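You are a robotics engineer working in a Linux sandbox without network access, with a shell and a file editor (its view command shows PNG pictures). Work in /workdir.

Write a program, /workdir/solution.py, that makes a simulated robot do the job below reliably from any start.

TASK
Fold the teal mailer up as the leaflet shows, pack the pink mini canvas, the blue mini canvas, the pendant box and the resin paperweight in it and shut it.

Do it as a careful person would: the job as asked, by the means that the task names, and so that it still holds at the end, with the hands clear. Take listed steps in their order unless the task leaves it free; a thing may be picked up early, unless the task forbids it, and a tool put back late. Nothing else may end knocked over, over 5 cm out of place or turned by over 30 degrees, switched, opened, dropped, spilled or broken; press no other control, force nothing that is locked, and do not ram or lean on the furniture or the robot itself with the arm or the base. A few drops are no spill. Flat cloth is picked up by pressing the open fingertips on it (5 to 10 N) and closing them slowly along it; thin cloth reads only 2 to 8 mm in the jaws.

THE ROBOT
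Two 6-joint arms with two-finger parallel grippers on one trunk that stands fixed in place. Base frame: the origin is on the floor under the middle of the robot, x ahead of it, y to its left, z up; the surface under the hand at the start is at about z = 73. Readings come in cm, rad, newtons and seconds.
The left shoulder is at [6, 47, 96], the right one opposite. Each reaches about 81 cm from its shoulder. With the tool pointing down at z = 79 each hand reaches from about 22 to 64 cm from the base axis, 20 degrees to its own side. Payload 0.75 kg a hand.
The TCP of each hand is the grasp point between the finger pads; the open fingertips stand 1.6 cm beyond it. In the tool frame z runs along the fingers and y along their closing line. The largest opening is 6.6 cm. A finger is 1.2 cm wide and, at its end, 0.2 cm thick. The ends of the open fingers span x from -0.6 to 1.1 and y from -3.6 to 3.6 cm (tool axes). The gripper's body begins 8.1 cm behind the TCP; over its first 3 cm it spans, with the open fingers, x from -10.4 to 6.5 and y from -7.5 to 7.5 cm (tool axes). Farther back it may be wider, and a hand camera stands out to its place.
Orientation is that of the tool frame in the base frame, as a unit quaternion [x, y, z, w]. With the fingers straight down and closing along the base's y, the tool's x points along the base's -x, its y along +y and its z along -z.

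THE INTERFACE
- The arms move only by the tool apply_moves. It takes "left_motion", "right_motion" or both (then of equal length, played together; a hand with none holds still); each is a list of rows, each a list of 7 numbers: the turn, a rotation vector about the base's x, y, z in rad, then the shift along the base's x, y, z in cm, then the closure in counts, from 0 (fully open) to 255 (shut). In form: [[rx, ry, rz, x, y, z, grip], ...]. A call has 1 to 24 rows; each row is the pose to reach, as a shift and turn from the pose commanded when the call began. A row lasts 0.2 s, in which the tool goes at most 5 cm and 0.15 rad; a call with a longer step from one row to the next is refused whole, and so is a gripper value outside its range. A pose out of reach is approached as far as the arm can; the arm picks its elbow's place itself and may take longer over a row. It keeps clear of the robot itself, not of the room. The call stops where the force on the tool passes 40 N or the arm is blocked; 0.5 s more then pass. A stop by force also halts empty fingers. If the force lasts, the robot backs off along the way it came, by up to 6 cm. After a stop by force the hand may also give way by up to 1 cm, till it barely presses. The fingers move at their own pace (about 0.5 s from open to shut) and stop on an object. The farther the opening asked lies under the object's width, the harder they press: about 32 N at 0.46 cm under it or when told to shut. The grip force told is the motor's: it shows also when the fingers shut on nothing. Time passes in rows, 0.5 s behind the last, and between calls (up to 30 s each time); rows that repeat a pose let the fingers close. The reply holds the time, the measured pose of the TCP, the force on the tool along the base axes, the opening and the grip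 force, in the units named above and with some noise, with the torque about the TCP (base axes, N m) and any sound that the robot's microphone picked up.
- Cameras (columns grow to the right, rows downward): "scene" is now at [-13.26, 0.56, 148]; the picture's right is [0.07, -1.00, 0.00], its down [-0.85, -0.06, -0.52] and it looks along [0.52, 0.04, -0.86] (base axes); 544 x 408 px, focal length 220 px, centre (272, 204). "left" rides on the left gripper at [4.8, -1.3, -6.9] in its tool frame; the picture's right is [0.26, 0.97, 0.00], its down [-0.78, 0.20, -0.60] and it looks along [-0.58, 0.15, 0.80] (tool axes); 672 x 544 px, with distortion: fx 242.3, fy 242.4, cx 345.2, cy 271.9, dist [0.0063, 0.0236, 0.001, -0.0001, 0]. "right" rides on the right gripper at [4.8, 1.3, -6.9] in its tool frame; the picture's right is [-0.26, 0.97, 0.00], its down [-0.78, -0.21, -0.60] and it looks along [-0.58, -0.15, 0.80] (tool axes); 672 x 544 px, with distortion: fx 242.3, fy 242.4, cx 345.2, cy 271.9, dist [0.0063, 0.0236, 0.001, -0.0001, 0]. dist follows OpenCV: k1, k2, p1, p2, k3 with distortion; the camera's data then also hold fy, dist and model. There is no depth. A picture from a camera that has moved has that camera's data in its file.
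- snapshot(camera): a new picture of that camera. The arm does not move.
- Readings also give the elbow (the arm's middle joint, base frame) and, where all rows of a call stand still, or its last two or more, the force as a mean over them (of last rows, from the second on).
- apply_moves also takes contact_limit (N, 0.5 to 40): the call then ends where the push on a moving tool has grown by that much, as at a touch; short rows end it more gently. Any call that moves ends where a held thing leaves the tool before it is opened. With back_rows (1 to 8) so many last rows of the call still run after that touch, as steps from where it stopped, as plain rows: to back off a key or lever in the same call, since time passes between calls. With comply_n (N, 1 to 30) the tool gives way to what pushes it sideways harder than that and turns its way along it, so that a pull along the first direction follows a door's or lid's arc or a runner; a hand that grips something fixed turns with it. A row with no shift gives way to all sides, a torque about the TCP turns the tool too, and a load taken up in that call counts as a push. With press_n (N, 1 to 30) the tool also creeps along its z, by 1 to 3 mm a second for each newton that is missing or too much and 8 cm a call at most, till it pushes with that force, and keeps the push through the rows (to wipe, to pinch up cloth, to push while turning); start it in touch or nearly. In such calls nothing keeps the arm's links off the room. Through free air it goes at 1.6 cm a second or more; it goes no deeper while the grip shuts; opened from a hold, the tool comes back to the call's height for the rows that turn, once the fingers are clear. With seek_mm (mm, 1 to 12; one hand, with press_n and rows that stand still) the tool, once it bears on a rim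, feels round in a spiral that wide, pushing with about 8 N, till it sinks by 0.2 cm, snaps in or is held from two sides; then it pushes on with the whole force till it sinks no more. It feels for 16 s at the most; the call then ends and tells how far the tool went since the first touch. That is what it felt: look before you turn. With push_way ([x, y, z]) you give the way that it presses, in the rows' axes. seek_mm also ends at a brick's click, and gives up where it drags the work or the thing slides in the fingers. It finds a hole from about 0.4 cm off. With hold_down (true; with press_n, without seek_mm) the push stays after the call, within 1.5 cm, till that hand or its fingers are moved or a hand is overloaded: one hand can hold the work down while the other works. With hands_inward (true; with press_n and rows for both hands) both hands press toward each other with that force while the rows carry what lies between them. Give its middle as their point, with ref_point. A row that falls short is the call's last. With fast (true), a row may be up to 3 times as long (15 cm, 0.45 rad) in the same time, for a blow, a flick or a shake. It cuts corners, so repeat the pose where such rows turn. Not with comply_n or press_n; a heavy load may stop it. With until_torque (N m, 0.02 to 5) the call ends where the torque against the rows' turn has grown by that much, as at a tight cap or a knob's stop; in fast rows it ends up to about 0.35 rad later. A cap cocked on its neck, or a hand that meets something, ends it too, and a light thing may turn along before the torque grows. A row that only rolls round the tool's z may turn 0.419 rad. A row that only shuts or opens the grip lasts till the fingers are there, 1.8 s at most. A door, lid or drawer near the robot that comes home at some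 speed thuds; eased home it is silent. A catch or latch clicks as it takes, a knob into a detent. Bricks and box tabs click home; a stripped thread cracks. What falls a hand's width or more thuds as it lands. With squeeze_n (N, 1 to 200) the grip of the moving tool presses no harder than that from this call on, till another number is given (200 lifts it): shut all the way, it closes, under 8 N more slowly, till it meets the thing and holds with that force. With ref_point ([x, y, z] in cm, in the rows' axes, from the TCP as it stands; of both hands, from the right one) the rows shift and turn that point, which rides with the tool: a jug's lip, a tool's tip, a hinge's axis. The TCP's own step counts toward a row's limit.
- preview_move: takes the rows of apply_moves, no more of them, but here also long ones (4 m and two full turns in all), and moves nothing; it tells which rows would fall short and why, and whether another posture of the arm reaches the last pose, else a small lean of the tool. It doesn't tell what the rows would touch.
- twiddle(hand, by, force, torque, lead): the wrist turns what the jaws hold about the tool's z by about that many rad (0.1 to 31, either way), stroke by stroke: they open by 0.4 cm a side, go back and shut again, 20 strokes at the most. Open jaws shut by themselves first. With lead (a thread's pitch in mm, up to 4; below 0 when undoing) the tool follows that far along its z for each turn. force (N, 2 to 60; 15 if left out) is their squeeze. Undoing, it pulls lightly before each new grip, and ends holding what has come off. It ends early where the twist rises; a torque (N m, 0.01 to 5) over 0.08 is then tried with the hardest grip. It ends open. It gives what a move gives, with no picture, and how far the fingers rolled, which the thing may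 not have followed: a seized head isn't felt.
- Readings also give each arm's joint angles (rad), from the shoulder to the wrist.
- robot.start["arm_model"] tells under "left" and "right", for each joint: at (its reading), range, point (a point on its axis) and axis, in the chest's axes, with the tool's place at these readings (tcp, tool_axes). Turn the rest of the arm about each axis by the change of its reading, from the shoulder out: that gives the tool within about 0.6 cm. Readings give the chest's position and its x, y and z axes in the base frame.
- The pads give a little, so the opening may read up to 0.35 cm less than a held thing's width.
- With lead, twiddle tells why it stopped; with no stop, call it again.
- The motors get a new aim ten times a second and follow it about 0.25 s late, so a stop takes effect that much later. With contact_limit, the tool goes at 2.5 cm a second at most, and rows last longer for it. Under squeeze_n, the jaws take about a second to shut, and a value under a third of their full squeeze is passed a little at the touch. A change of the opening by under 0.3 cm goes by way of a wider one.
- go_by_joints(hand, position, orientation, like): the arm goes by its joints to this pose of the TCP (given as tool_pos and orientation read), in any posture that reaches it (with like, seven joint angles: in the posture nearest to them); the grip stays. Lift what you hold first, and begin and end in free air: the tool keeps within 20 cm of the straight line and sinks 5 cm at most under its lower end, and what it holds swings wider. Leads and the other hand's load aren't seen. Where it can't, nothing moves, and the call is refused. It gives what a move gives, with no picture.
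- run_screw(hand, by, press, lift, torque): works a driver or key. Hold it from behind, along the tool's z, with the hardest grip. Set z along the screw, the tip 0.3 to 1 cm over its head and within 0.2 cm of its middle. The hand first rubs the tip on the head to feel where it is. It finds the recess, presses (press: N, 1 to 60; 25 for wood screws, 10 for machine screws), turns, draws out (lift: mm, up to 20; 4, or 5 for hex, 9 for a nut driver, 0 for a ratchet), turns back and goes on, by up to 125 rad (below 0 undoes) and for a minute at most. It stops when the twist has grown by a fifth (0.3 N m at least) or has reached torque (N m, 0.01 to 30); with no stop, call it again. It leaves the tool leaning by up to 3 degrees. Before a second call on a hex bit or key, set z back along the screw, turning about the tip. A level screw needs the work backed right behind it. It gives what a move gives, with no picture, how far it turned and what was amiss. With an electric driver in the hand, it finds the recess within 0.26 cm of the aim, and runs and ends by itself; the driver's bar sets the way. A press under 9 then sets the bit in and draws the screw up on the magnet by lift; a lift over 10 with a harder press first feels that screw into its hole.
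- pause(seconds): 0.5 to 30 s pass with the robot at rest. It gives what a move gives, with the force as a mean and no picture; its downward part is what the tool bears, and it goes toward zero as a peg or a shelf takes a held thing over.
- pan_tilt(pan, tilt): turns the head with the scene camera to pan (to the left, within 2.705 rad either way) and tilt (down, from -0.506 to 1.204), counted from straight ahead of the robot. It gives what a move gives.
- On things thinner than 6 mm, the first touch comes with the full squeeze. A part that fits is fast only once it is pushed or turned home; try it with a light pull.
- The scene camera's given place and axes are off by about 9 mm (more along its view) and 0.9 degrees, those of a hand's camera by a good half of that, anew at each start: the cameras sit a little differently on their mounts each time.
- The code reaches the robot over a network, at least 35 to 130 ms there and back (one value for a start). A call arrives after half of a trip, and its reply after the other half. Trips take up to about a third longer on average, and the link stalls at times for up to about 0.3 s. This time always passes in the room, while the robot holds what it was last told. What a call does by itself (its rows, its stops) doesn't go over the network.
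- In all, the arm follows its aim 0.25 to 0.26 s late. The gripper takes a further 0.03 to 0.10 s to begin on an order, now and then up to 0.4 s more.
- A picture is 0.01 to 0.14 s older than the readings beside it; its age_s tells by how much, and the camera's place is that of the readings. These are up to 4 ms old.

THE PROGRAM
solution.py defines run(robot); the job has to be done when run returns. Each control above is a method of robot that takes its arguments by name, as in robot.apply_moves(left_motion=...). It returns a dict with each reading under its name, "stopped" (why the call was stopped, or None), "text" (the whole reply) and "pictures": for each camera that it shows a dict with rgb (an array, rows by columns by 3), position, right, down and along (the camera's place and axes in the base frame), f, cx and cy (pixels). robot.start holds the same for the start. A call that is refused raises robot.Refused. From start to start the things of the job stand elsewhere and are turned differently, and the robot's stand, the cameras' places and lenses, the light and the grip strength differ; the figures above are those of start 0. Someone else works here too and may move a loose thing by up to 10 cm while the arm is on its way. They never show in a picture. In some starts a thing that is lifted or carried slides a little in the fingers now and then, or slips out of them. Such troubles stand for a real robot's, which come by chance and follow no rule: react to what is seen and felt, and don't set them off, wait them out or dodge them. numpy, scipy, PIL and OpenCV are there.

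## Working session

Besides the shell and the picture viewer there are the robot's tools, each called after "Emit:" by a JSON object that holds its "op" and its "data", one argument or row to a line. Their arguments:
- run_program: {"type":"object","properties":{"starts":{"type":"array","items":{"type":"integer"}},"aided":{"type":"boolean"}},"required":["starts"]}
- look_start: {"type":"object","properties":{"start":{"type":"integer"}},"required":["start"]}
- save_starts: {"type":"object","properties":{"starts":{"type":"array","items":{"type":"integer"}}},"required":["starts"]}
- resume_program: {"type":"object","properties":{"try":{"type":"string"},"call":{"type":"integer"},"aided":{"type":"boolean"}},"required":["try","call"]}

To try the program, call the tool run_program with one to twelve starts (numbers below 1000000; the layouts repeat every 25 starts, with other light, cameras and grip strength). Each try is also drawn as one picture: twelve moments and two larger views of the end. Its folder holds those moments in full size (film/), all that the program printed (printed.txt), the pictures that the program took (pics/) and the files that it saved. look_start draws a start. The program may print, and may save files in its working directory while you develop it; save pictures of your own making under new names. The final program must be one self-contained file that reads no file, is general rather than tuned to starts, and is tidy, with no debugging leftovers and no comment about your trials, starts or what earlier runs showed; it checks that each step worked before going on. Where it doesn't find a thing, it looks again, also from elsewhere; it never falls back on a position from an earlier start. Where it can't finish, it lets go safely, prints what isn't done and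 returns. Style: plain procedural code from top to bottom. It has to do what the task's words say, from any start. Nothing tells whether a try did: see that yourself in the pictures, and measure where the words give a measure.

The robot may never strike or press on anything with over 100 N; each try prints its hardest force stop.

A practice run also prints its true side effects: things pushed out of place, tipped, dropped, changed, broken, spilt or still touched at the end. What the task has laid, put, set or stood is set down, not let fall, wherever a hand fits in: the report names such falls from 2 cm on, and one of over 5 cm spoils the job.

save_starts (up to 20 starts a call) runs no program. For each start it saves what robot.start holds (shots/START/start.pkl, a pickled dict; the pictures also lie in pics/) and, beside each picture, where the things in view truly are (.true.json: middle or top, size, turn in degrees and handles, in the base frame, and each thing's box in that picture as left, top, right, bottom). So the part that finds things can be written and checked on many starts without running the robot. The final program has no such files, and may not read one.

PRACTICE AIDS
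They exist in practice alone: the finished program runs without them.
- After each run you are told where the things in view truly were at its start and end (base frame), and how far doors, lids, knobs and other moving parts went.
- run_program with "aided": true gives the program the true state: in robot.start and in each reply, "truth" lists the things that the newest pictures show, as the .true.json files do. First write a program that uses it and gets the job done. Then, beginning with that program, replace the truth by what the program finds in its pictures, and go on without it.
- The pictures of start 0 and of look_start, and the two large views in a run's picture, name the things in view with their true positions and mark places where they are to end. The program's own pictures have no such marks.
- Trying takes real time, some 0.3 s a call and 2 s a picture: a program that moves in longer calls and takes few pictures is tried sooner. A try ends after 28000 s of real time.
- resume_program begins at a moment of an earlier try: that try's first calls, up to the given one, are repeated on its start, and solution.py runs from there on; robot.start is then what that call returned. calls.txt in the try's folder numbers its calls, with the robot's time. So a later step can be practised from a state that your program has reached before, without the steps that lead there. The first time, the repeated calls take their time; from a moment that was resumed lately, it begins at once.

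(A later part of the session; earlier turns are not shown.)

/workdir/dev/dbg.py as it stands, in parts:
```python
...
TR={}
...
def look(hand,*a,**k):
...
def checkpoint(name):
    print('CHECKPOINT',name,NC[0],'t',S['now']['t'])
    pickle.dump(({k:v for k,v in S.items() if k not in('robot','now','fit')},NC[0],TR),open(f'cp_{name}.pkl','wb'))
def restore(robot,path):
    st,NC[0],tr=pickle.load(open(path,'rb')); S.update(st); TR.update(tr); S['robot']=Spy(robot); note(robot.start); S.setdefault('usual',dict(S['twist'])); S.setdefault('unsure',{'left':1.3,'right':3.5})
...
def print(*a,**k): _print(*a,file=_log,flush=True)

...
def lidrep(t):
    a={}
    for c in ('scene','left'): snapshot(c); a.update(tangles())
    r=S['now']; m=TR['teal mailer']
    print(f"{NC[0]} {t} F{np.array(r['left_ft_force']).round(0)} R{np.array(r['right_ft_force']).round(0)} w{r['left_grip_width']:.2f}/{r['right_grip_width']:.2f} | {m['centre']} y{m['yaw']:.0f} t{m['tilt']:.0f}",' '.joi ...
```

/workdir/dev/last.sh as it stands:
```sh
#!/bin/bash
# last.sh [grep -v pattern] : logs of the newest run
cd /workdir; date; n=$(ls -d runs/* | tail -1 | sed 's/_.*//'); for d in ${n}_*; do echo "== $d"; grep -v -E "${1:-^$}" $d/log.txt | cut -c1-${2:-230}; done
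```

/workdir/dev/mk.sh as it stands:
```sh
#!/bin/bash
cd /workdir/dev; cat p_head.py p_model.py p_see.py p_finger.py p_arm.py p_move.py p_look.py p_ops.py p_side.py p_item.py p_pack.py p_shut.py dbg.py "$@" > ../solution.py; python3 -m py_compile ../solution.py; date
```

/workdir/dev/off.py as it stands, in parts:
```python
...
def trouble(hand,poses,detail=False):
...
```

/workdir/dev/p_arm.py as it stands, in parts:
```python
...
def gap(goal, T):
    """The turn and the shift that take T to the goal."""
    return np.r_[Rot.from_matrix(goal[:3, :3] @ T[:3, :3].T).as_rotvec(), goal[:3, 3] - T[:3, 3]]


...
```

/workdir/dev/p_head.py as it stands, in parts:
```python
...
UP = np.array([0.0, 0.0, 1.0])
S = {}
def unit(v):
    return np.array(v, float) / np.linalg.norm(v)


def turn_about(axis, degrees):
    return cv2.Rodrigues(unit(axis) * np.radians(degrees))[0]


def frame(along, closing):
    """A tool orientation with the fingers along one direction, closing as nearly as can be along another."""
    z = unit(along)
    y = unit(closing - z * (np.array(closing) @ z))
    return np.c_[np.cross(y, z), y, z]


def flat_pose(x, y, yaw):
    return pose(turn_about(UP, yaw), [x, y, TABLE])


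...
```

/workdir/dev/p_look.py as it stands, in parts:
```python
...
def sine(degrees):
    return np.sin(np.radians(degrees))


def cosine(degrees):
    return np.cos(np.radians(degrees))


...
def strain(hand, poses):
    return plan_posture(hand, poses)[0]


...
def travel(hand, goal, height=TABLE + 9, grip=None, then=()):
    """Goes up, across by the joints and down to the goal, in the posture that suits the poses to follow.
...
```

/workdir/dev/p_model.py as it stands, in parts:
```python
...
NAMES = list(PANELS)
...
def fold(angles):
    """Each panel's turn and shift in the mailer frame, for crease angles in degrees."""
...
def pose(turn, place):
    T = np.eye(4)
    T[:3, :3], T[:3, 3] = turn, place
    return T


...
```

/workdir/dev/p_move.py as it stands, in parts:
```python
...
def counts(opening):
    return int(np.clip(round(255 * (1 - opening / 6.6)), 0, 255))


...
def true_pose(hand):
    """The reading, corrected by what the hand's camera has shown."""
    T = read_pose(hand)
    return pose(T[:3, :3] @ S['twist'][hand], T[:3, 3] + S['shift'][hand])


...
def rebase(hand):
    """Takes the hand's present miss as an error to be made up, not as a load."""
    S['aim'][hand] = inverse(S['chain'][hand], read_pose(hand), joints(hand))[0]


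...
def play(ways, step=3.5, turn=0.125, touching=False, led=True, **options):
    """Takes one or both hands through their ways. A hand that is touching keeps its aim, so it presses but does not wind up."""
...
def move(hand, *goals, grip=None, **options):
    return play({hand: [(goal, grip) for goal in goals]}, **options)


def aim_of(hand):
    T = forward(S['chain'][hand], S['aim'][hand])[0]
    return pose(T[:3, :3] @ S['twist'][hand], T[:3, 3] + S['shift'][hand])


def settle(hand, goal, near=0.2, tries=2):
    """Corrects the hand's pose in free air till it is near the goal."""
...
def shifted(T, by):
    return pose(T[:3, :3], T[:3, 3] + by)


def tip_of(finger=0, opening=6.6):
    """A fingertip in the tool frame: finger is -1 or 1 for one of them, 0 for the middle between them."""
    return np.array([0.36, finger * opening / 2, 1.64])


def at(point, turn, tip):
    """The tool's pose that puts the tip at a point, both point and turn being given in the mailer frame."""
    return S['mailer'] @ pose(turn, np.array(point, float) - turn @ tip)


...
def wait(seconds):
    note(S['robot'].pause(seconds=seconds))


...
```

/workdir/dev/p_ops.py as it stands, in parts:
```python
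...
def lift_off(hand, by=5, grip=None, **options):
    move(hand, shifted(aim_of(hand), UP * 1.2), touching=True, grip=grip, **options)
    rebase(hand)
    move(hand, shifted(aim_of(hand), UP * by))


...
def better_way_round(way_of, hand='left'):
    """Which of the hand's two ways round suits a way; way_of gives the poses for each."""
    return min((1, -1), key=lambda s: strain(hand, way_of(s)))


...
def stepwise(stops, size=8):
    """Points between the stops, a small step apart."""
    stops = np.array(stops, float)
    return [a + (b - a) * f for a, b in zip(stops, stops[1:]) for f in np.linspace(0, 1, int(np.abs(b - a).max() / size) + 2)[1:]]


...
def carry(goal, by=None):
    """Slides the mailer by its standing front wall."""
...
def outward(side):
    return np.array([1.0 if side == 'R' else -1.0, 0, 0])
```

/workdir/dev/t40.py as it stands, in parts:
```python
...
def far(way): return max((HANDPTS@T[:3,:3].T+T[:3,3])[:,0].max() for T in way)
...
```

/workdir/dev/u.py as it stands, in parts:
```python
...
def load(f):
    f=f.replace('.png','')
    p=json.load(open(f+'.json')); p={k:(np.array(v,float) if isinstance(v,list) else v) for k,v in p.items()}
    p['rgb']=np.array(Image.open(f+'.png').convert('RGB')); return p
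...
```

View /workdir/dev/m.png

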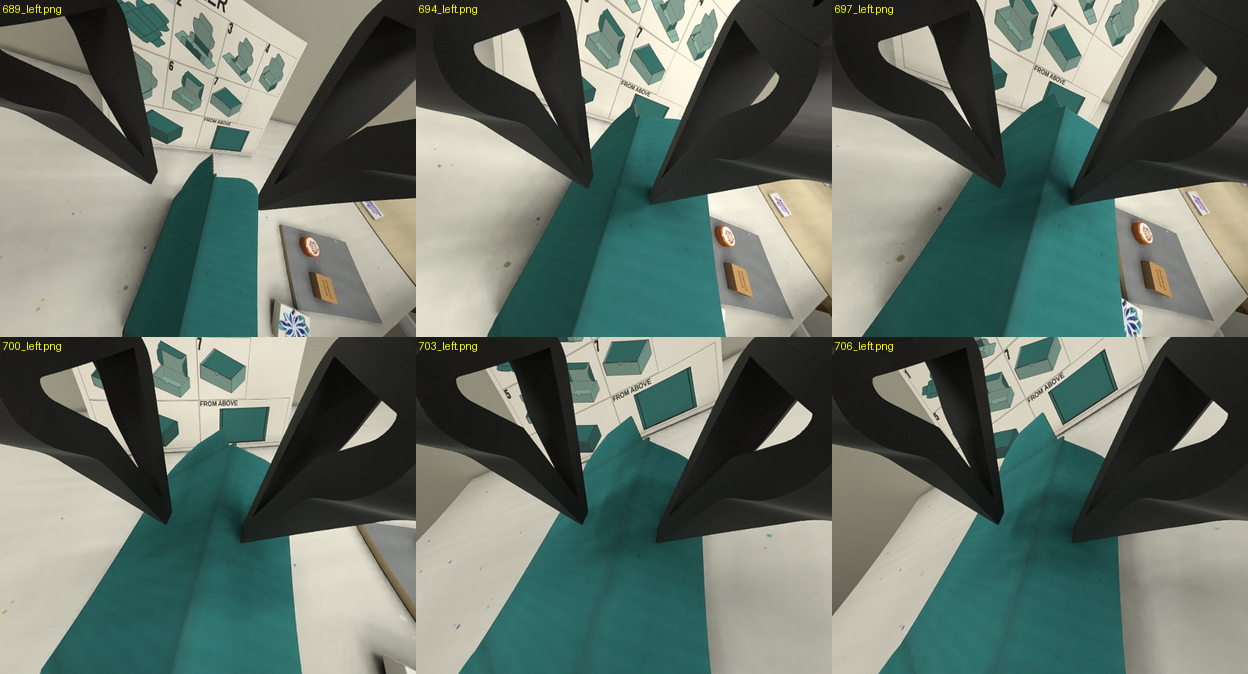

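```bash
cd /workdir/dev
cat > p_shut.py <<'E'


# ---------------------------------------------------------------- the wings, the tuck flap and the lid
def on_card(name, spot, slant, s, angle, back=0.0):
    """The tool's pose with its tips at a spot of a panel that is folded by this angle. The fingers come from the blank's lid end, slanted toward its x."""
    turns, shifts = fold({**S['angles'], name: angle})
    k, out = NAMES.index(name), np.array([sine(slant), cosine(slant), 0])
    return at(turns[k] @ (np.array([*spot, 0]) + back * out) + shifts[k], turns[k] @ frame(-out, s * UP), tip_of())


def crease_flap(name, spot, slants, peak, rest, seconds, bear):
    """Pinches a flap of the lid, bends it to the peak, holds it there and eases it back.
    The hand bears down by so many degrees on the mailer's far side, to keep it from turning along."""
    def way(s, slant):
        return [on_card(name, spot, slant, s, a) for a in np.linspace(S['angles'].get(name, 0), peak, 5)]

    def poised(back):
        return on_card(name, spot, slant, s, S['angles'].get(name, 0), back)

    def bent(angle):
        T = on_card(name, spot, slant, s, angle)
        turn = turn_about(S['mailer'][:3, 1], -bear * np.sign(spot[0])) @ T[:3, :3]
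        return pose(turn, (T @ [*tip_of(), 1])[:3] - turn @ tip_of() - UP * np.interp(angle, (0, 60), (0.2, 0.7)))

    s, slant = min([(s, slant) for s in (1, -1) for slant in slants], key=lambda c: strain('left', way(*c)))
    print(name, s, slant, strain('left', way(s, slant)))
    if not (travel('left', poised(7), grip=0, then=way(s, slant)) and look('left', {name: 8, 'lid': 5}, 2)):
        return False
    move('left', poised(4))
    look('left', {name: 4, 'lid': 3})
    move('left', poised(0), grip=counts(4.5))
    settle('left', poised(0))
    move('left', *[poised(0)] * 4, grip=255, squeeze_n=200, touching=True)
    lidrep('pinched')
    start = S['angles'].get(name, 0)
    for a, b in ((start, start), (start, 50), (50, 100), (100, peak)):
        move('left', *[bent(c[0]) for c in [[a]] + stepwise([[a], [b]])], touching=True, turn=0.09)
        lidrep('at %d' % b)
    wait(seconds)
    move('left', *[bent(c[0]) for c in stepwise([[peak], [rest]])], touching=True, turn=0.09)
    S['angles'][name] = rest
    move('left', poised(0), touching=True)
    move('left', aim_of('left'), aim_of('left'), grip=counts(4.0), touching=True)
    rebase('left')
    move('left', poised(7), grip=0)
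    lidrep('left')
    return look('left', {name: 30, 'lid': 8}, 3)


def on_lid(point, turn, tip):
    """The tool's pose that puts a tip at a point, both point and turn being given as on the flat blank and riding with the lid."""
    turns, shifts = fold(S['angles'])
    k = NAMES.index('lid')
    return at(turns[k] @ point + shifts[k], turns[k] @ turn, tip)


def cupping(s, lid, tuck, lean, span=3.5):
    """The pose and grip that put one fingertip on the lid's back and the other on the tuck flap's, the hand leaning toward the lid's back."""
    turns, shifts = fold({**S['angles'], 'lid': lid})
    k, normal = NAMES.index('lid'), np.array([0, -sine(tuck), cosine(tuck)])
    tip = np.array([0, 23.15 + span * cosine(tuck), span * sine(tuck)]) - 0.14 * normal
    along, closing = np.array([0, -cosine(lean), sine(lean)]), np.array([0, sine(lean), cosine(lean)])
    opening = np.clip((tip[2] + 0.14) / closing[2] + np.interp(tuck, (70, 100), (1.2, 0)), 0, 6.6)
    return at(turns[k] @ tip + shifts[k], turns[k] @ frame(along, s * closing), tip_of(s, opening)), counts(opening)
E
python3 - <<'E'
s=open('dbg.py').read()
s=s.replace("""R{np.array(r['right_ft_force']).round(0)} w{r['left_grip_width']:.2f}/{r['right_grip_width']:.2f} |""","""e{(S['mailer'][:3,:3].T@gap(true_pose('left'),aim_of('left'))[3:]).round(1)}{np.degrees(S['mailer'][:3,:3].T@gap(true_pose('left'),aim_of('left'))[:3]).round(0)} w{r['left_grip_width']:.2f} |""")
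open('dbg.py','w').write(s)
E
cat > l4.py <<'E'
CHEAT=True
def shut_lid():
    def stops():
        lid,tuck=S['angles']['lid'],S['angles']['tuck']
        return [(lid,tuck-10,25),(lid,80,30),(lid+8,108,38),(40,108,42),(62,108,42),(72,108,42),(80,104,42)]
    s=better_way_round(lambda s:[cupping(s,*a)[0] for a in stops()])
    def above(d):
        T=cupping(s,*stops()[0])[0]; return shifted(T,-d*T[:3,2])
    travel('left',above(5),grip=0,then=[cupping(s,*a)[0] for a in stops()])
    look('left',{'tuck':8,'lid':5},1.5); checkpoint('poised')
    move('left',above(1.5),grip=cupping(s,*stops()[0])[1]); look('left',{'tuck':4,'lid':3},1)
    settle('left',above(0.3),0.15)
    st=stops()
    for i,(a,b) in enumerate(zip(st,st[1:])):
        play({'left':[cupping(s,*c) for c in [a]+stepwise([a,b],5)]},touching=True,step=1.2,turn=0.07)
        lidrep('cup %d %d %d'%tuple(b)); checkpoint('cup%d'%i)
    def on_top(lid,lean,w):
        S['angles']['lid']=lid
        return on_lid(np.array([0,19.6,-0.14]),frame([0,-cosine(lean),sine(lean)],s*np.array([0,sine(lean),cosine(lean)])),tip_of(-s,w)),counts(w)
    play({'left':[on_top(80,42,4.6),on_top(81,38,5.8),on_top(82,34,6.4)]},touching=True,step=1.2,turn=0.07); lidrep('opened')
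    play({'left':[on_top(86,55,6.6),on_top(88,70,6.6)]},touching=True,step=1.2,turn=0.07); lidrep('88')
    play({'left':[on_top(94,80,6.6),on_top(100,88,6.6)]},touching=True,step=1,turn=0.07); lidrep('100'); checkpoint('pressed')
    wait(20); lidrep('waited')
    lift_off('left',8); lidrep('off'); wait(10); lidrep('later'); checkpoint('off')
def run(robot):
    restore(robot,'/workdir/runs/078_start14/cp_stationR.pkl')
    print(crease_flap('wingR',(11.4,18.6),[58],152,86,24,8)); checkpoint('wingR')
    if TR['teal mailer right lid wing']['now']<50: return
    print(carry(flat_pose(46,31,-78))); S['angles'].update(back=85,front=87); checkpoint('stationL')
    print(crease_flap('wingL',(-11.4,18.6),[-58],152,86,24,8)); checkpoint('wingL')
    print(carry(flat_pose(43,33,-28))); S['angles'].update(back=85,front=87); checkpoint('stationT')
    print(crease_flap('tuck',(0,25.7),[0,15,-15],112,56,0.5,0)); checkpoint('tuck')
    shut_lid()
E
./mk.sh l4.py
```

```text
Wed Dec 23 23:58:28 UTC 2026
```

Emit:
{"op": "resume_program", "data": {
  "try": "078_start14",
  "call": 525,
  "aided": true
}}

```text
start 14: the program ran to its end; ended at 851 s after 31 calls; force stops 0; side effects: none; picture: runs/080_start14/film.png
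truly, at the start (base frame, cm): teal mailer middle [38.6, 31.0, 73.1], turned -27.0 degrees; pink mini canvas middle [28.1, -7.0, 74.9], turned -15.0 degrees; teal mailer inside top [38.8, 31.3, 73.3], turned -27.0 degrees; blue mini canvas middle [36.0, -9.1, 74.9], turned -22.0 degrees; pendant box middle [31.6, 3.4, 75.0], turned -25.0 degrees; resin paperweight middle [39.5, 1.3, 75.0], turned -19.0 degrees; order board middle [33.8, -2.6, 73.5], turned -19.0 degrees; teal mailer left outer wall middle [27.3, 36.8, 73.1], turned to -0.0 degrees (shut 90.0, open 0.0); teal mailer back wall middle [42.6, 38.8, 73.1], turned to -0.0 degrees (shut 90.0, open 0.0); teal mailer front wall middle [34.6, 23.2, 73.1], turned to 0.0 degrees (shut 90.0, open 0.0); teal mailer left wall top middle [24.4, 38.3, 73.1], turned to -0.0 degrees (shut 90.0, open 0.0); teal mailer left back ear middle [31.8, 44.2, 73.1], turned to 0.0 degrees (shut 90.0, open 0.0); teal mailer left front ear middle [23.9, 28.8, 73.1], turned to -0.0 degrees (shut 90.0, open 0.0); teal mailer left inner wall middle [21.6, 39.7, 73.1], turned to 0.0 degrees (shut 90.0, open 0.0); teal mailer right outer wall middle [50.0, 25.2, 73.1], turned to -0.0 degrees (shut 90.0, open 0.0); teal mailer lid middle [46.6, 46.5, 73.1], turned to -0.0 degrees (shut 90.0, open 0.0)
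truly, at the end (base frame, cm): teal mailer middle [56.8, 18.8, 73.1], turned 142.0 degrees; pink mini canvas middle [60.0, 17.7, 74.1], turned -38.0 degrees; teal mailer inside top [56.6, 18.4, 73.3], turned 142.0 degrees; blue mini canvas middle [28.9, 16.0, 74.3], turned -31.0 degrees; pendant box middle [31.6, 3.4, 75.0], turned -25.0 degrees; resin paperweight middle [39.5, 1.3, 75.0], turned -19.0 degrees; teal mailer right lid wing middle [44.2, 20.3, 84.8], turned to 5.3 degrees (shut 90.0, open 0.0); teal mailer right wall top middle [49.4, 24.7, 79.0], turned to 83.1 degrees (shut 90.0, open 0.0); teal mailer tuck flap middle [52.2, 12.9, 92.9], turned to 0.1 degrees (shut 90.0, open 0.0); teal mailer right back ear middle [47.2, 21.9, 76.1], turned to 89.5 degrees (shut 90.0, open 0.0); teal mailer right outer wall middle [49.1, 24.9, 76.1], turned to 89.5 degrees (shut 90.0, open 0.0); teal mailer right inner wall middle [49.7, 24.4, 76.2], turned to 96.1 degrees (shut 90.0, open 0.0); teal mailer lid middle [52.6, 13.4, 84.7], turned to 0.3 degrees (shut 90.0, open 0.0); teal mailer back wall middle [53.0, 13.9, 76.1], turned to 85.2 degrees (shut 90.0, open 0.0); teal mailer front wall middle [60.6, 23.5, 76.0], turned to 86.6 degrees (shut 90.0, open 0.0); teal mailer left lid wing middle [61.0, 6.6, 84.8], turned to -0.8 degrees (shut 90.0, open 0.0)
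truly, parts that move: teal mailer left outer wall turns from 90 (shut) to 0 (open) degrees: -0 at the start, -0 to 89.5 on the way, 89.5 at the end; teal mailer back wall turns from 90 (shut) to 0 (open) degrees: -0 at the start, -0 to 85.2 on the way, 85.2 at the end; teal mailer front wall turns from 90 (shut) to 0 (open) degrees: 0 at the start, 0 to 86.6 on the way, 86.6 at the end; teal mailer left wall top turns from 90 (shut) to 0 (open) degrees: -0 at the start, -0 to 81.7 on the way, 81.7 at the end; teal mailer left back ear turns from 90 (shut) to 0 (open) degrees: 0 at the start, 0 to 89.5 on the way, 89.5 at the end; teal mailer left front ear turns from 90 (shut) to 0 (open) degrees: -0 at the start, -0 to 89.5 on the way, 89.5 at the end; teal mailer left inner wall turns from 90 (shut) to 0 (open) degrees: 0 at the start, 0 to 97.5 on the way, 97.5 at the end; teal mailer right outer wall turns from 90 (shut) to 0 (open) degrees: -0 at the start, -0 to 89.5 on the way, 89.5 at the end
```

```bash
/workdir/dev/last.sh '^$' 220
```

```text
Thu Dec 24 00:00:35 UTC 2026
== runs/080_start14
wingR 1 58 0.44448333381862754
  joints 527 left [  66.   32.    0.   64.  127. -105.  -77.] -> [  66.   33.    0.   65.  127. -104.  -77.] t 796.0 800.6
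529 look0 l ok 130/173 err [-0.05 -0.61] -0.9 lid=0(-0) wingR=0(-0) tw[-0.8  3.6  1.8] sh[ 0.   0.  -0.2] 0.1s
531 look1 l ok 205/278 err [ 0.09 -1.06] -1.1 lid=0(-0) wingR=0(-0) tw[-0.5  1.3  0.6] sh[-0.   0.  -0.5] 0.1s
535 pinched F[-0.  1. -8.] e[-0.  -0.   0.1][-0. -0.  0.] w0.20 | [46.3, 30.5, 73.3] y-135 t1 back=84.8 front=86.6 lid=-0.8 tuck=0.1 wingL=-0.9 wingR=-0.5
538 at 0 F[  8. -15.  -4.] e[-0.1  0.2  0.3][ 0. -0.  0.] w0.20 | [46.3, 30.3, 73.3] y-135 t1 back=84.8 front=86.6 lid=0.1 tuck=0.1 wingL=-0.9 wingR=0.7
541 at 50 F[  6. -11.  -6.] e[-0.2  0.1  0.6][-0. -1.  0.] w0.23 | [50.5, 28.8, 73.6] y-154 t3 back=84.8 front=86.6 lid=7.6 tuck=0.1 wingL=-0.9 wingR=27.7
544 at 100 F[-11.   2.   5.] e[0.1 0.2 0.3][-2. -2.  0.] w0.20 | [56.3, 19.9, 73.9] y159 t8 back=84.9 front=86.6 lid=9.9 tuck=0.1 wingL=-0.9 wingR=30.1
547 at 152 F[-14.   2.   4.] e[0.1 0.2 0.3][-3. -1. -0.] w0.20 | [51.8, 8.2, 76.3] y102 t17 back=84.9 front=86.6 lid=8.4 tuck=0.1 wingL=-0.8 wingR=24.8
554 left F[ 8. -5. -6.] e[0. 0. 0.][-0. -0. -0.] w6.60 | [56.8, 18.8, 73.1] y142 t0 back=85.2 front=86.6 lid=0.3 tuck=0.1 wingL=-0.8 wingR=5.3
555 look2 l FAIL 6/171 err [-10.41  10.84] 81.9 wingR=79(5) lid=-3(0) tw[ 0.7  0.9 -1.2] sh[-0.   0.  -0.1] 0.2s
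True
CHECKPOINT wingR 556 t 850.6
```

```bash
cd /workdir/dev
cat > t42.py <<'E'
exec(open('t40.py').read().split("if __name__")[0])
def backstop(spot,dive,s,swing=0,back=0):
    p=(S['mailer']@[*spot,1])[:3]; out=turn_about(UP,swing)@unit((p-S['chain']['right']['points'][1])*(1,1,0))
    along=out*cosine(dive)-UP*sine(dive); R=frame(along,s*np.cross(UP,out))
    return pose(R,p-back*along-R@tip_of())
def wing_way(side,slant,s):
    sx=outward(side)[0]; n='wing'+side
    return [on_card(n,(sx*11.4,18.6),sx*slant,s,{n:0},6)]+[on_card(n,(sx*11.4,18.6),sx*slant,s,{n:a}) for a in (0,40,80,115,150)]
def job(c):
    side=c[0]; S['mailer']=flat_pose(*c[1:])
    spot=(-6,7.0,4.5) if side=='R' else (10.3,-3.5,3.8)
    b=min((trouble('right',[backstop(spot,d,s,0,4),backstop(spot,d,s)]),d,s) for d in (25,35,45) for s in (1,-1))
    if b[0]>2: return c,(9,0,0),b
    a=min((trouble('left',w)+max(0,far(w)-62),sl,s) for sl in (52,60) for s in (1,-1) for w in [wing_way(side,sl,s)])
    return c,a,b
if __name__=='__main__':
    C=list(itertools.product('R',(35,37,39,41),(26,28,30,32,34),(90,97,104,111,118)))+list(itertools.product('L',(40,42,44,46,48),(24,26,28,30),(-66,-73,-80,-87,-94)))
    with mp.Pool() as p: R=p.map(job,C)
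    for side in 'RL':
        [print(c,'%.2f %d %d'%a,'%.2f %d %d'%b) for c,a,b in sorted([r for r in R if r[0][0]==side],key=lambda r:max(r[1][0],r[2][0]))[:24]]
E
time OMP_NUM_THREADS=1 OPENBLAS_NUM_THREADS=1 python3 t42.py; python3 - <<'E'
import json,glob,numpy as np
for n in range(25):
    for f in glob.glob(f'/workdir/shots/{n}/**/*scene*.true.json',recursive=True)[:1]:
        d=json.load(open(f)); d=d if isinstance(d,list) else d.get('things',d)
        o=[]
        for e in d:
            if e['name'] in('order board','mailer leaflet','teal mailer'):
                c=e.get('centre') or e.get('middle'); y=np.radians(e['yaw'])
                if e['name']=='order board':
                    P=np.array([(a*8.5,b*13) for a in(1,-1) for b in (1,-1)])@np.array([[np.cos(y),np.sin(y)],[-np.sin(y),np.cos(y)]])+c[:2]; o.append(('board',P[P[:,1].argmax()].round()))
                else: o.append((e['name'][:6],np.round(c[:2]),round(e['yaw'])))
        print(n,*o)
E
```

```text
('R', 41, 26, 104) 0.87 52 -1 1.02 35 1
('R', 41, 26, 97) 0.11 52 -1 1.31 35 1
('R', 41, 28, 104) 0.70 60 -1 1.47 35 1
('R', 41, 26, 90) 0.10 52 -1 1.62 35 1
('R', 39, 26, 97) 0.39 60 -1 1.71 35 1
('R', 39, 28, 104) 1.62 60 -1 1.78 35 1
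('R', 41, 28, 97) 0.10 52 -1 1.80 35 1
('R', 39, 26, 104) 1.80 52 -1 1.43 45 1
('R', 39, 26, 90) 0.10 52 -1 1.96 35 1
('R', 41, 28, 111) 2.01 52 -1 1.18 35 1
('R', 41, 26, 111) 2.11 52 -1 0.75 35 1
('R', 37, 26, 104) 2.88 60 -1 1.76 45 1
('R', 39, 26, 111) 2.98 52 1 1.13 45 1
('R', 39, 28, 111) 3.03 52 1 1.49 35 1
('R', 39, 26, 118) 3.07 52 1 0.85 45 1
('R', 39, 28, 118) 3.11 60 -1 1.22 35 1
('R', 41, 28, 118) 3.12 52 1 0.91 35 1
('R', 41, 26, 118) 3.21 52 1 0.49 35 1
('R', 37, 28, 111) 3.26 60 1 1.83 35 1
('R', 35, 26, 111) 3.32 52 -1 1.80 45 1
('R', 37, 26, 111) 3.53 60 1 1.45 45 1
('R', 39, 30, 118) 3.63 60 1 1.79 35 -1
('R', 37, 28, 118) 3.67 52 -1 1.56 35 1
('R', 37, 26, 118) 3.81 52 -1 1.17 45 1
('L', 42, 24, -94) 0.20 60 -1 0.04 45 1
('L', 44, 24, -94) 0.21 60 -1 0.15 25 1
('L', 44, 24, -80) 0.21 60 -1 0.20 25 1
('L', 42, 24, -87) 0.22 60 -1 0.04 45 1
('L', 44, 24, -87) 0.23 60 -1 0.13 25 1
('L', 46, 24, -87) 0.26 60 -1 0.30 25 1
('L', 42, 24, -80) 0.35 60 -1 0.04 25 1
('L', 46, 24, -80) 0.22 60 -1 0.38 25 1
('L', 42, 26, -94) 0.21 60 -1 0.42 45 1
('L', 44, 26, -94) 0.21 60 -1 0.43 25 1
('L', 42, 26, -87) 0.21 60 -1 0.43 25 1
('L', 40, 24, -94) 0.23 60 -1 0.44 45 1
('L', 40, 24, -87) 0.45 60 -1 0.12 45 1
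('L', 44, 24, -66) 0.46 52 -1 0.43 25 1
('L', 44, 24, -73) 0.46 60 -1 0.30 25 1
('L', 44, 26, -87) 0.22 60 -1 0.47 25 1
('L', 42, 26, -80) 0.48 60 -1 0.35 25 1
('L', 48, 24, -87) 0.29 60 -1 0.50 25 1
('L', 44, 26, -80) 0.21 60 -1 0.54 25 1
('L', 46, 24, -73) 0.56 60 -1 0.50 25 1
('L', 40, 26, -94) 0.38 60 -1 0.57 45 1
('L', 42, 24, -73) 0.58 52 -1 0.12 25 1
('L', 48, 24, -80) 0.24 60 -1 0.59 25 1
('L', 40, 26, -87) 0.63 60 -1 0.27 45 1
0 ('teal m', array([43., 16.]), 51) ('board', array([ 47., -10.]))
1 ('teal m', array([39., 14.]), -19) ('board', array([42., -9.]))
2 ('teal m', array([40.,  1.]), 47) ('board', array([ 46., -11.]))
3 ('teal m', array([48., 31.]), -29) ('board', array([54.,  6.]))
4 ('teal m', array([35., 28.]), -129) ('board', array([38., -3.]))
5 ('teal m', array([42., 25.]), -74) ('board', array([63., -5.]))
6 ('teal m', array([44., 21.]), -18) ('board', array([ 47., -10.]))
7 ('teal m', array([32., 34.]), -112)
8 ('teal m', array([55., 25.]), 64)
9 ('teal m', array([46., 37.]), 45) ('board', array([49.,  4.]))
10 ('teal m', array([33., 32.]), -107)
11 ('teal m', array([42., 14.]), -1) ('board', array([ 36., -11.]))
12 ('teal m', array([50., 31.]), 2)
13 ('teal m', array([39., 25.]), -83) ('board', array([50., -9.]))
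14 ('teal m', array([39., 31.]), -27) ('board', array([30., 12.]))
15 ('teal m', array([35., 26.]), -113) ('board', array([39.,  8.]))
16 ('teal m', array([31., 34.]), -142) ('board', array([38.,  8.]))
17 ('teal m', array([40., 16.]), -72) ('board', array([56., -7.]))
18 ('teal m', array([47., 25.]), 126) ('board', array([46., -2.]))
19 ('teal m', array([39., 29.]), -122)
20 ('teal m', array([27., 26.]), -113)
21 ('teal m', array([37., 28.]), -140) ('board', array([26., -5.]))
22 ('teal m', array([35., 42.]), -135)
23 ('teal m', array([41., 36.]), -69)
24 ('teal m', array([39., 20.]), -56) ('board', array([49., -7.]))
real	0m19.803s
user	0m38.578s
sys	0m0.111s
```

```bash
cd /workdir/runs; for r in 029_start14 044_start14 045_start14 065_start14 066_start14 067_start14 069_start14 072_start14; do echo "=========== $r"; awk '/^_print=print/{f=1;next} f' $r/solution.py | awk '/^def (rep|both|thing_truth|lidrep)\(/{s=1;next} /^[^ ]/{s=0} !s' | cut -c1-260; done
```

```text
=========== 029_start14
def print(*a,**k): _print(*a,file=_log,flush=True)
def run(robot):
    begin(Spy(robot)); note(robot.start)
    print(find_mailer()); print(bring_blank()); checkpoint('brought')
    if not raise_flap(NOTCH,'front',4.9): return
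    checkpoint('lifted')
    for _ in range(2):
        carry(flat_pose(40.2,42.5,180)); g=gap(flat_pose(40.2,42.5,180),S['mailer'])
        if np.linalg.norm(g[3:])<1 and abs(g[2])<0.07: break
    checkpoint('carried')
    swing_back_wall(); checkpoint('swung'); park('left'); snapshot('scene'); show('end')
=========== 044_start14
def print(*a,**k): _print(*a,file=_log,flush=True)
def run(robot):
    restore(robot,'/workdir/runs/029_start14/cp_lifted.pkl')
    fold_front(flat_pose(49,46,84)); print(see_mailer({'front':8},2)); checkpoint('front')
    print(fold_back()); checkpoint('back')
    for ear,goal in (('bearL',flat_pose(41,44,86)),('fearL',flat_pose(41,42,92)),('fearR',flat_pose(40,41,90))):
        print(work_ear(ear,[(62,0),(62,142),(92 if ear!='fearL' else 80,84)],[50] if ear[0]=='b' else [0,20,40],goal)); checkpoint(ear)
    if not raise_flap((outward('R')*16.2,outward('R')),'innerR',5.55): return
    checkpoint('sidelifted')
    print(raise_side('R',22)); checkpoint('sideup')
    roll_side('R')
=========== 045_start14
def print(*a,**k): _print(*a,file=_log,flush=True)
CHEAT=True
def run(robot):
    restore(robot,'/workdir/runs/044_start14/cp_back.pkl')
    for ear,goal in (('bearL',flat_pose(45,43,92)),('fearL',flat_pose(40,43,88)),('fearR',None)):
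        if goal is not None: print(carry(goal)); show('carried')
        print(work_ear(ear,[(62,0),(62,142),(90 if ear!='fearL' else 80,86)],[50] if ear[0]=='b' else [0,20,40])); checkpoint(ear)
    if not raise_flap((outward('R')*16.2,outward('R')),'innerR',5.55): return
    checkpoint('sidelifted')
    print(raise_side('R',22)); checkpoint('sideup')
    roll_side('R')
=========== 065_start14
def print(*a,**k): _print(*a,file=_log,flush=True)

CHEAT=True
def pitched(out, lean, pitch=30):
    return rolled(out, int(out[0]), lean) @ turn_about([0, 1, 0], pitch)
def corner(finger=0, opening=6.6):
    return np.array([-0.2, finger * opening / 2, 1.64])
def on_wing(side, s, back, x=9.0, slant=15):
    turns, shifts = fold({'back': back})
    k, out = NAMES.index('wing' + side), outward(side)
    away = out * cosine(slant) + np.array([0, sine(slant), 0])
    return at(turns[k] @ [x * out[0], 17.6, 0] + shifts[k], turns[k] @ frame(-away, s * UP), tip_of())
def hold_lid(side):
    a = S['angles']['back']
    s = better_way_round(lambda s: [on_wing(side, s, a, 18), on_wing(side, s, a), on_wing(side, s, 100)], 'right')
    travel('right', on_wing(side, s, a, 18), TABLE + 24, grip=0)
    settle('right', on_wing(side, s, a, 18))
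    t0=S['twist']['right'].copy()
    look('right', {'back': 6}, 2, mailer_moves=False)
    print('twist',np.degrees(Rot.from_matrix(S['twist']['right']).as_rotvec()),S['shift']['right'],s)
    a = S['angles']['back']
    move('right', on_wing(side, s, a, 16), on_wing(side, s, a))
    settle('right', on_wing(side, s, a))
    move('right', *[on_wing(side, s, a)] * 3, grip=255, squeeze_n=200, touching=True)
    S['held'] = np.linalg.inv(S['mailer']) @ aim_of('right'), a, S['mailer']
    lean_lid(82)
    rep('wing',cam='scene',h='right')
def lean_lid(to):
    grasp, start, M = S['held']
    turn = turn_about([1, 0, 0], to - start)
    crease = np.array([0, 5.9, CARD / 2])
    move('right', M @ pose(turn, crease - turn @ crease) @ grasp, touching=True, turn=0.06)
def close_side(side):
    out = outward(side); s = int(out[0])
    def tip_at(x, y, z, lean, pitch=30, w=0.0):
        return at(out * x + [0, y, z], pitched(out, lean, pitch), corner(-s, w)), counts(w)
    travel('left', tip_at(24.5, 2, 9, -35)[0], TABLE + 24, grip=0)
    look('left', {'outer' + side: 12, 'back': 6}, 2)
    play({'left': [tip_at(24.5, 2, 3, -42), tip_at(23.5, 2, 1.4, -42)]})
    rep('under',corner())
    play({'left': [tip_at(18, 2, 1.6, -42), tip_at(14, 2, 3.0, -42)]}, step=2, touching=True); rep('mid',corner())
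    play({'left': [tip_at(11, 2.5, 4.6, -42), tip_at(9.9, 3, 4.8, -40)]}, step=1.5, touching=True); rep('up',corner())
    checkpoint('outer')
    def round_b(d, r=2.0):
        p = np.array([9.82, 5.96]) + r * np.array([cosine(d), sine(d)]) + 0.25 * np.array([sine(d), -cosine(d)])
        return tip_at(p[0], 4, p[1], -35)
    play({'left': [round_b(d) for d in (90, 110, 130)]}, step=1, touching=True); rep('b130',corner())
    play({'left': [round_b(d) for d in (150, 165)]}, step=1, touching=True); rep('b165',corner())
    def astride(t, lean, d=3.6):
        inner = out * 9.14 + UP * 5.96 + [0, 4.2, 0] - d * arc(out, t) + arc(out, 90 + t) * 0.2
        w = (9.9 - inner @ out) / cosine(lean) if lean < 0 else (out * 9.9 + UP * 5.96 - inner) @ arc(out, lean)
        return at(inner, pitched(out, lean), corner(-s, w)), counts(w)
    play({'left': [tip_at(7, 4.2, 7.4, -20, w=3), tip_at(5.8, 4.2, 7.5, -20, w=5.2), tip_at(5.8, 4.2, 7.5, -28, w=5.2)]}, step=0.7, turn=0.08, touching=True); rep('over',corner(-s,5.2))
    checkpoint('held')
    for steps in (((-20,-28),(-20,-28),(-10,-20),(0,-12)),((10,-4),(20,4),(32,10),(44,14)),((56,14),(68,12),(78,8),(86,4),(88,2),(88,2))):
        ok = play({'left': [astride(*a) for a in steps]}, touching=True, squeeze_n=14, step=0.5, turn=0.06)
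        rep('%d' % steps[-1][0],corner(s,S['now']['left_grip_width']))
        if not ok: return
    checkpoint('astride')
def run(robot):
    restore(robot,'/workdir/runs/046_start14/cp_creased.pkl')
    S['angles'].update(back=71,outerL=33,outerR=31,bearR=78,lid=0)
    f = better_way_round(lambda s: [on_flap(FRONT, s, 82, 8.5)])
    take_flap(FRONT,'front',f); g=np.linalg.inv(S['mailer'])@on_flap(FRONT,f,S['angles']['front']); goal=flat_pose(41,28,90)
    move('left', *[M @ g for M in slide_way(S['mailer'], goal, wrap(90 - yaw_of(S['mailer'])))], touching=True); S['mailer']=goal
    bend(FRONT,'front',f,94); leave_flap(FRONT,'front',f,87); S['angles']['front']=84
    rep('carried',cam='scene')
    travel('left', at([24.5,2,9],pitched(outward('R'),-35),corner()), TABLE + 24, grip=0)
    look('left', {'outerR': 12, 'back': 8}, 2)
    checkpoint('station')
    hold_lid('L')
    checkpoint('anchored')
    close_side('R')
=========== 066_start14
def print(*a,**k): _print(*a,file=_log,flush=True)

CHEAT=True
def pitched(out, lean, pitch=30):
    return rolled(out, int(out[0]), lean) @ turn_about([0, 1, 0], pitch)
def corner(finger=0, opening=6.6):
    return np.array([-0.2, finger * opening / 2, 1.64])
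def on_wing(side, s, back, gap=0.0, slant=25):
    turns, shifts = fold({'back': back})
    k, out = NAMES.index('wing' + side), outward(side)
    away = out * cosine(slant) + np.array([0, sine(slant), 0])
    return at(turns[k] @ (np.array([8.8 * out[0], 18.3, 0]) + gap * away) + shifts[k], turns[k] @ frame(-away, s * UP), tip_of())
def hold_lid(side):
    a = S['angles']['back']
    s = better_way_round(lambda s: [on_wing(side, s, a, 9), on_wing(side, s, a), on_wing(side, s, 100)], 'right')
    travel('right', on_wing(side, s, a, 9), TABLE + 24, grip=0)
    settle('right', on_wing(side, s, a, 9))
    look('right', {'back': 6}, 2, mailer_moves=False)
    print('twist',np.degrees(Rot.from_matrix(S['twist']['right']).as_rotvec()),S['shift']['right'],s)
    a = S['angles']['back']
    move('right', on_wing(side, s, a, 7), on_wing(side, s, a))
    settle('right', on_wing(side, s, a))
    move('right', *[on_wing(side, s, a)] * 3, grip=255, squeeze_n=200, touching=True)
    S['held'] = np.linalg.inv(S['mailer']) @ aim_of('right'), a, S['mailer']
    lean_lid(83)
    rep('wing',cam='scene',h='right')
def lean_lid(to):
    grasp, start, M = S['held']
    turn = turn_about([1, 0, 0], to - start)
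    crease = np.array([0, 5.9, CARD / 2])
    move('right', shifted(M @ pose(turn, crease - turn @ crease) @ grasp, -0.8 * UP), touching=True, turn=0.06)
def close_side(side):
    out = outward(side); s = int(out[0])
    def tip_at(x, y, z, lean, pitch=30, w=0.0):
        return at(out * x + [0, y, z], pitched(out, lean, pitch), corner(-s, w)), counts(w)
    play({'left': [tip_at(24.5, 2, 3, -42), tip_at(23.5, 2, 1.6, -42)]})
    play({'left': [tip_at(18, 2, 1.8, -42), tip_at(14, 2, 3.0, -42), tip_at(11, 2.5, 4.6, -42), tip_at(9.9, 3, 4.8, -40)]}, step=1.5, touching=True); both('up')
    def round_b(d, r=2.0):
        p = np.array([9.82, 5.96]) + r * np.array([cosine(d), sine(d)]) + 0.25 * np.array([sine(d), -cosine(d)])
        return tip_at(p[0], 4, p[1], -35)
    play({'left': [round_b(d) for d in (90, 110, 130)]}, step=1, touching=True); both('b130')
    play({'left': [round_b(d) for d in (150, 165)]}, step=1, touching=True); both('b165')
    def astride(t, lean, d=3.6):
        inner = out * 9.14 + UP * 5.96 + [0, 4.2, 0] - d * arc(out, t) + arc(out, 90 + t) * 0.2
        w = (9.9 - inner @ out) / cosine(lean) if lean < 0 else (out * 9.9 + UP * 5.96 - inner) @ arc(out, lean)
        return at(inner, pitched(out, lean), corner(-s, w)), counts(w)
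    play({'left': [tip_at(7, 4.2, 7.4, -20, w=3), tip_at(5.8, 4.2, 7.5, -20, w=5.2), tip_at(5.8, 4.2, 7.5, -28, w=5.2)]}, step=0.7, turn=0.08, touching=True); both('over',corner(-s,5.2))
    checkpoint('held')
    for steps in (((-20,-28),(-20,-28),(-10,-20),(0,-12)),((10,-4),(20,4),(32,10),(44,14)),((56,14),(68,12),(78,8),(86,4),(88,2),(88,2))):
        ok = play({'left': [astride(*a) for a in steps]}, touching=True, squeeze_n=14, step=0.5, turn=0.06)
        both('%d' % steps[-1][0])
        if not ok: return
    checkpoint('astride')
    p=(np.linalg.inv(S['mailer'])@aim_of('left')@[*corner(),1])[:3]
    def low(z,pitch): return at([p[0],p[1],z],pitched(out,0,pitch),corner())
    move('left',*[aim_of('left')]*2,grip=counts(1.2),touching=True)
    move('left',low(2.2,40),touching=True,step=0.5,turn=0.06); both('pitched')
    lean_lid(94); both('leaned'); checkpoint('leaned')
    for z,pitch in ((1.8,44),(1.3,46),(0.7,48),(0.1,48),(-0.5,48),(-1.1,48)):
        ok=move('left',low(z,pitch),low(z,pitch),touching=True,step=0.5,turn=0.06); both('low %s'%z)
        if not ok: break
    checkpoint('low')
    move('left',*[aim_of('left')]*3,grip=255,squeeze_n=10,touching=True); both('squeezed')
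    move('left',*[aim_of('left')]*3,grip=counts(1.3),squeeze_n=10,touching=True); both('eased')
    move('left', low(2.2,40), touching=True)
    move('left', aim_of('left'), aim_of('left'), grip=counts(4), squeeze_n=200, touching=True)
    rebase('left'); both('open')
def run(robot):
    restore(robot,'/workdir/runs/065_start14/cp_station.pkl')
    hold_lid('L')
    checkpoint('anchored')
    close_side('R')
=========== 067_start14
def print(*a,**k): _print(*a,file=_log,flush=True)

exec(open('/workdir/dev/k3.py').read().split('def run(')[0])
def run(robot):
    restore(robot,'/workdir/runs/066_start14/cp_leaned.pkl')
    out=outward('R')
    p=(np.linalg.inv(S['mailer'])@aim_of('left')@[*corner(),1])[:3]; print(p)
    def low(z,pitch): return at([p[0],p[1],z],pitched(out,0,pitch),corner())
    def still(g,n,rows=3,**k):
        S['grip']['left']=g
        note(S['robot'].apply_moves(left_motion=[[0,0,0,0,0,0,g]]*rows,squeeze_n=n,**k)); both('g%d n%d %s'%(g,n,k.get('press_n')))
    move('left',*[aim_of('left')]*2,grip=255,squeeze_n=4,touching=True); both('soft')
    for z,pitch in ((1.7,45),(1.0,47),(0.3,47)):
        ok=move('left',low(z,pitch),low(z,pitch),touching=True,step=0.5,turn=0.06); both('low %s'%z)
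    checkpoint('low')
    still(255,4,10,press_n=20,push_way=[0,0,-1])
    still(counts(1.2),4,10,press_n=20,push_way=[0,0,-1])
    still(255,8,10,press_n=25,push_way=[0,0,-1])
    still(counts(1.3),4,10,press_n=25,push_way=[0,0,-1])
    still(255,8,10,press_n=25,push_way=[0,0,-1])
    snapshot('scene'); print(tangles())
    checkpoint('pressed')
=========== 069_start14
def print(*a,**k): _print(*a,file=_log,flush=True)

exec(open('/workdir/dev/k3.py').read().split('def run(')[0])
def run(robot):
    restore(robot,'/workdir/runs/066_start14/cp_leaned.pkl')
    out=outward('R')
    p=(np.linalg.inv(S['mailer'])@aim_of('left')@[*corner(),1])[:3]; print(p)
    def low(z,pitch): return at([p[0]+0.15,p[1],z],pitched(out,0,pitch),corner())
    def still(g,n,rows=3,**k):
        S['grip']['left']=g
        note(S['robot'].apply_moves(left_motion=[[0,0,0,0,0,0,g]]*rows,squeeze_n=n,**k)); both('g%d n%d %s'%(g,n,k.get('press_n')))
    move('left',*[aim_of('left')]*2,grip=255,squeeze_n=4,touching=True); both('soft')
    for z,pitch in ((1.7,45),(1.0,47)):
        ok=move('left',low(z,pitch),low(z,pitch),touching=True,step=0.5,turn=0.06); both('low %s'%z)
    checkpoint('low')
    for n in (10,16,22,30): still(255,n,4)
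    checkpoint('slid')
    still(counts(2.2),200,4)
    still(counts(2.2),200,10,press_n=20,push_way=[0,0,-1])
    still(counts(2.2),200,10,press_n=27,push_way=[0,0,-1])
    snapshot('scene'); print(tangles())
    checkpoint('pressed')
=========== 072_start14
def print(*a,**k): _print(*a,file=_log,flush=True)

CHEAT=False
def pitched(out, lean, pitch):
    return rolled(out, int(out[0]), lean) @ turn_about([0, 1, 0], pitch)
def corner(finger=0, opening=6.6):
    return np.array([-0.2, finger * opening / 2, 1.64])
def on_wing(side, s, back, gap=0.0, slant=24):
    turns, shifts = fold({'back': back})
    k, out = NAMES.index('wing' + side), outward(side)
    away = out * cosine(slant) + np.array([0, sine(slant), 0])
    return at(turns[k] @ (np.array([8.9 * out[0], 18.5, 0]) + gap * away) + shifts[k], turns[k] @ frame(-away, s * UP), tip_of())
def hold_lid(side, lean):
    a = S['angles']['back']
    s = 1
    print('travel',travel('right', on_wing(side, s, a, 9), TABLE + 24, grip=0, then=[on_wing(side, s, a)]))
    settle('right', on_wing(side, s, a, 9))
    look('right', {'back': 2, 'lid': 2}, 0.25)
    print('twist',np.degrees(Rot.from_matrix(S['twist']['right']).as_rotvec()),S['shift']['right'],s)
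    a = S['angles']['back'] + S['angles'].get('lid', 0) / 2
    move('right', on_wing(side, s, a, 7), on_wing(side, s, a))
    settle('right', on_wing(side, s, a))
    move('right', *[on_wing(side, s, a)] * 3, grip=255, squeeze_n=200, touching=True)
    S['held'] = np.linalg.inv(S['mailer']) @ aim_of('right'), a, S['mailer']
    lean_lid(lean or a)
    rep('wing',cam='scene',h='right')
def lean_lid(to):
    grasp, start, M = S['held']
    turn = turn_about([1, 0, 0], to - start)
    crease = np.array([0, 5.9, CARD / 2])
    move('right', shifted(M @ pose(turn, crease - turn @ crease) @ grasp, -0.8 * UP), touching=True, turn=0.06)
def leave_lid():
    move('right', aim_of('right'), aim_of('right'), grip=0, squeeze_n=200, touching=True)
    rebase('right')
    T = aim_of('right')
    move('right', shifted(T, -9 * T[:3, 2]), shifted(T, -18 * T[:3, 2] + 5 * UP))
def by_side(side, x, y, z, lean, pitch=22, w=0.0):
    out = outward(side)
    return at(out * x + [0, y, z], pitched(out, lean, pitch), corner(-int(out[0]), w)), counts(w)
def raise_side(side):
    start = S['angles']['outer' + side]
    def under(a):
        return by_side(side, 9.3 + 12.2 * cosine(a), 0.5, max(12.2 * sine(a) - 2.4, 1.0), -25 - a / 10, 10 + a / 8)
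    def round_b(d):
        return by_side(side, 9.82 + 2 * cosine(d) + 0.25 * sine(d), 2.5, 5.96 + 2 * sine(d) - 0.25 * cosine(d), -32)
    play({'left': [by_side(side, 22.5, 0.5, 8, -27, 10), by_side(side, 22.3, 0.5, max(12.2 * sine(start) - 3.2, 1.0), -27, 10)]})
    play({'left': [under(a) for a in np.linspace(start, 65, 6)]}, step=2, touching=True); both('65',side=side)
    play({'left': [round_b(d) for d in (90, 110, 130, 150, 165)]}, step=1.2, touching=True); both('b165',side=side)
    play({'left': [by_side(side, 7, 2.5, 7.4, -20, w=3), by_side(side, 5.8, 2.5, 7.5, -20, w=5.2), by_side(side, 5.8, 2.5, 7.5, -28, w=5.2)]}, step=0.7, turn=0.08, touching=True); both('over',side=side)
def straddle(side):
    out = outward(side)
    def astride(t, lean):
        inner = np.array([9.14, 0, 5.96]) - 3.6 * arc(np.array([1, 0, 0]), t) + 0.2 * arc(np.array([1, 0, 0]), 90 + t)
        w = (9.9 - inner[0]) / cosine(lean) if lean < 0 else (9.9 - inner[0]) * cosine(lean) + (5.96 - inner[2]) * sine(lean)
        return by_side(side, inner[0], 2.8, inner[2], lean, w=w)
    for steps in (((-20,-28),(-20,-28),(-10,-20),(0,-12),(10,-4),(20,3),(32,7),(44,9)),((56,9),(68,8),(78,6),(86,3),(88,1),(88,1))):
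        play({'left': [astride(*a) for a in steps]}, touching=True, squeeze_n=14, step=0.5, turn=0.06)
        both('%d' % steps[-1][0],side=side)
def clicked(reply):
    return 'click' in reply['text']
def press_home(side):
    out = outward(side)
    def low(z, pitch, y=4.2): return at(out * 9.55 + [0, y, z], pitched(out, 0, pitch), corner())
    move('left', *[aim_of('left')] * 2, grip=255, squeeze_n=4, touching=True)
    move('left', low(2.4, 34, 3.8), low(2.2, 40), touching=True, step=0.5, turn=0.05); both('pitched',side=side)
    checkpoint('pitched'+side)
    for z, pitch in ((1.7, 45), (1.0, 47)):
        move('left', low(z, pitch), low(z, pitch), touching=True, step=0.5, turn=0.05); both('low %s' % z,side=side)
    move('left', *[aim_of('left')] * 5, grip=255, squeeze_n=22, touching=True); both('slid',side=side)
    move('left', *[aim_of('left')] * 4, grip=counts(2.2), squeeze_n=200, touching=True); both('opened',side=side)
    move('left', low(0.5, 47), low(0.5, 47), touching=True, step=0.5); both('deeper',side=side)
    move('left', low(2.5, 40), touching=True); rebase('left')
def on_side(side, pitch=15):
    out = outward(side)
    return at(out * 9.48 + [0, 1, 2.8], pitched(out, 0, pitch), corner())
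def glide(side, stops):
    grasp = np.linalg.inv(S['mailer']) @ on_side(side)
    M = S['mailer']
    start = (M[0, 3], M[1, 3], stops[0][2] + wrap(yaw_of(M) - stops[0][2]))
    return [flat_pose(*p) @ grasp for p in stepwise([start] + stops)]

def run(robot):
    restore(robot,'/workdir/runs/069_start14/cp_pressed.pkl'); rebase('left'); rebase('right'); S['lead']={h:np.zeros(6) for h in HANDS}
    S['angles'].update(outerR=90,topR=84,innerR=96,fearR=90,bearR=90,back=85.5,front=85,lid=1)
    S['twist']['right']=np.eye(3); S['shift']['right']=np.zeros(3)
    leave_lid(); 
    move('left', shifted(aim_of('left'),UP), on_side('R'), turn=0.08)
    move('left', aim_of('left'), grip=counts(3)); move('left', shifted(aim_of('left'),UP*8-2*S['mailer'][:3,1]))
    print('carry',carry(flat_pose(41.5,28.5,-132),138)); rep('turned',cam='scene')
    print('travel',travel('left', by_side('L',22.5,0.5,11,-27,10)[0], TABLE+26, grip=0, then=[by_side('L',10,2.5,8,-32)[0],at(outward('L')*9.55+[0,4.2,1],pitched(outward('L'),0,47),corner())]))
    look('left', {'outerL': 12, 'back': 2,'front':2,'lid':2}, 2)
    checkpoint('station2')
    hold_lid('R', None); checkpoint('anchored2')
    raise_side('L'); checkpoint('held2')
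    straddle('L'); press_home('L'); checkpoint('homeL')
```

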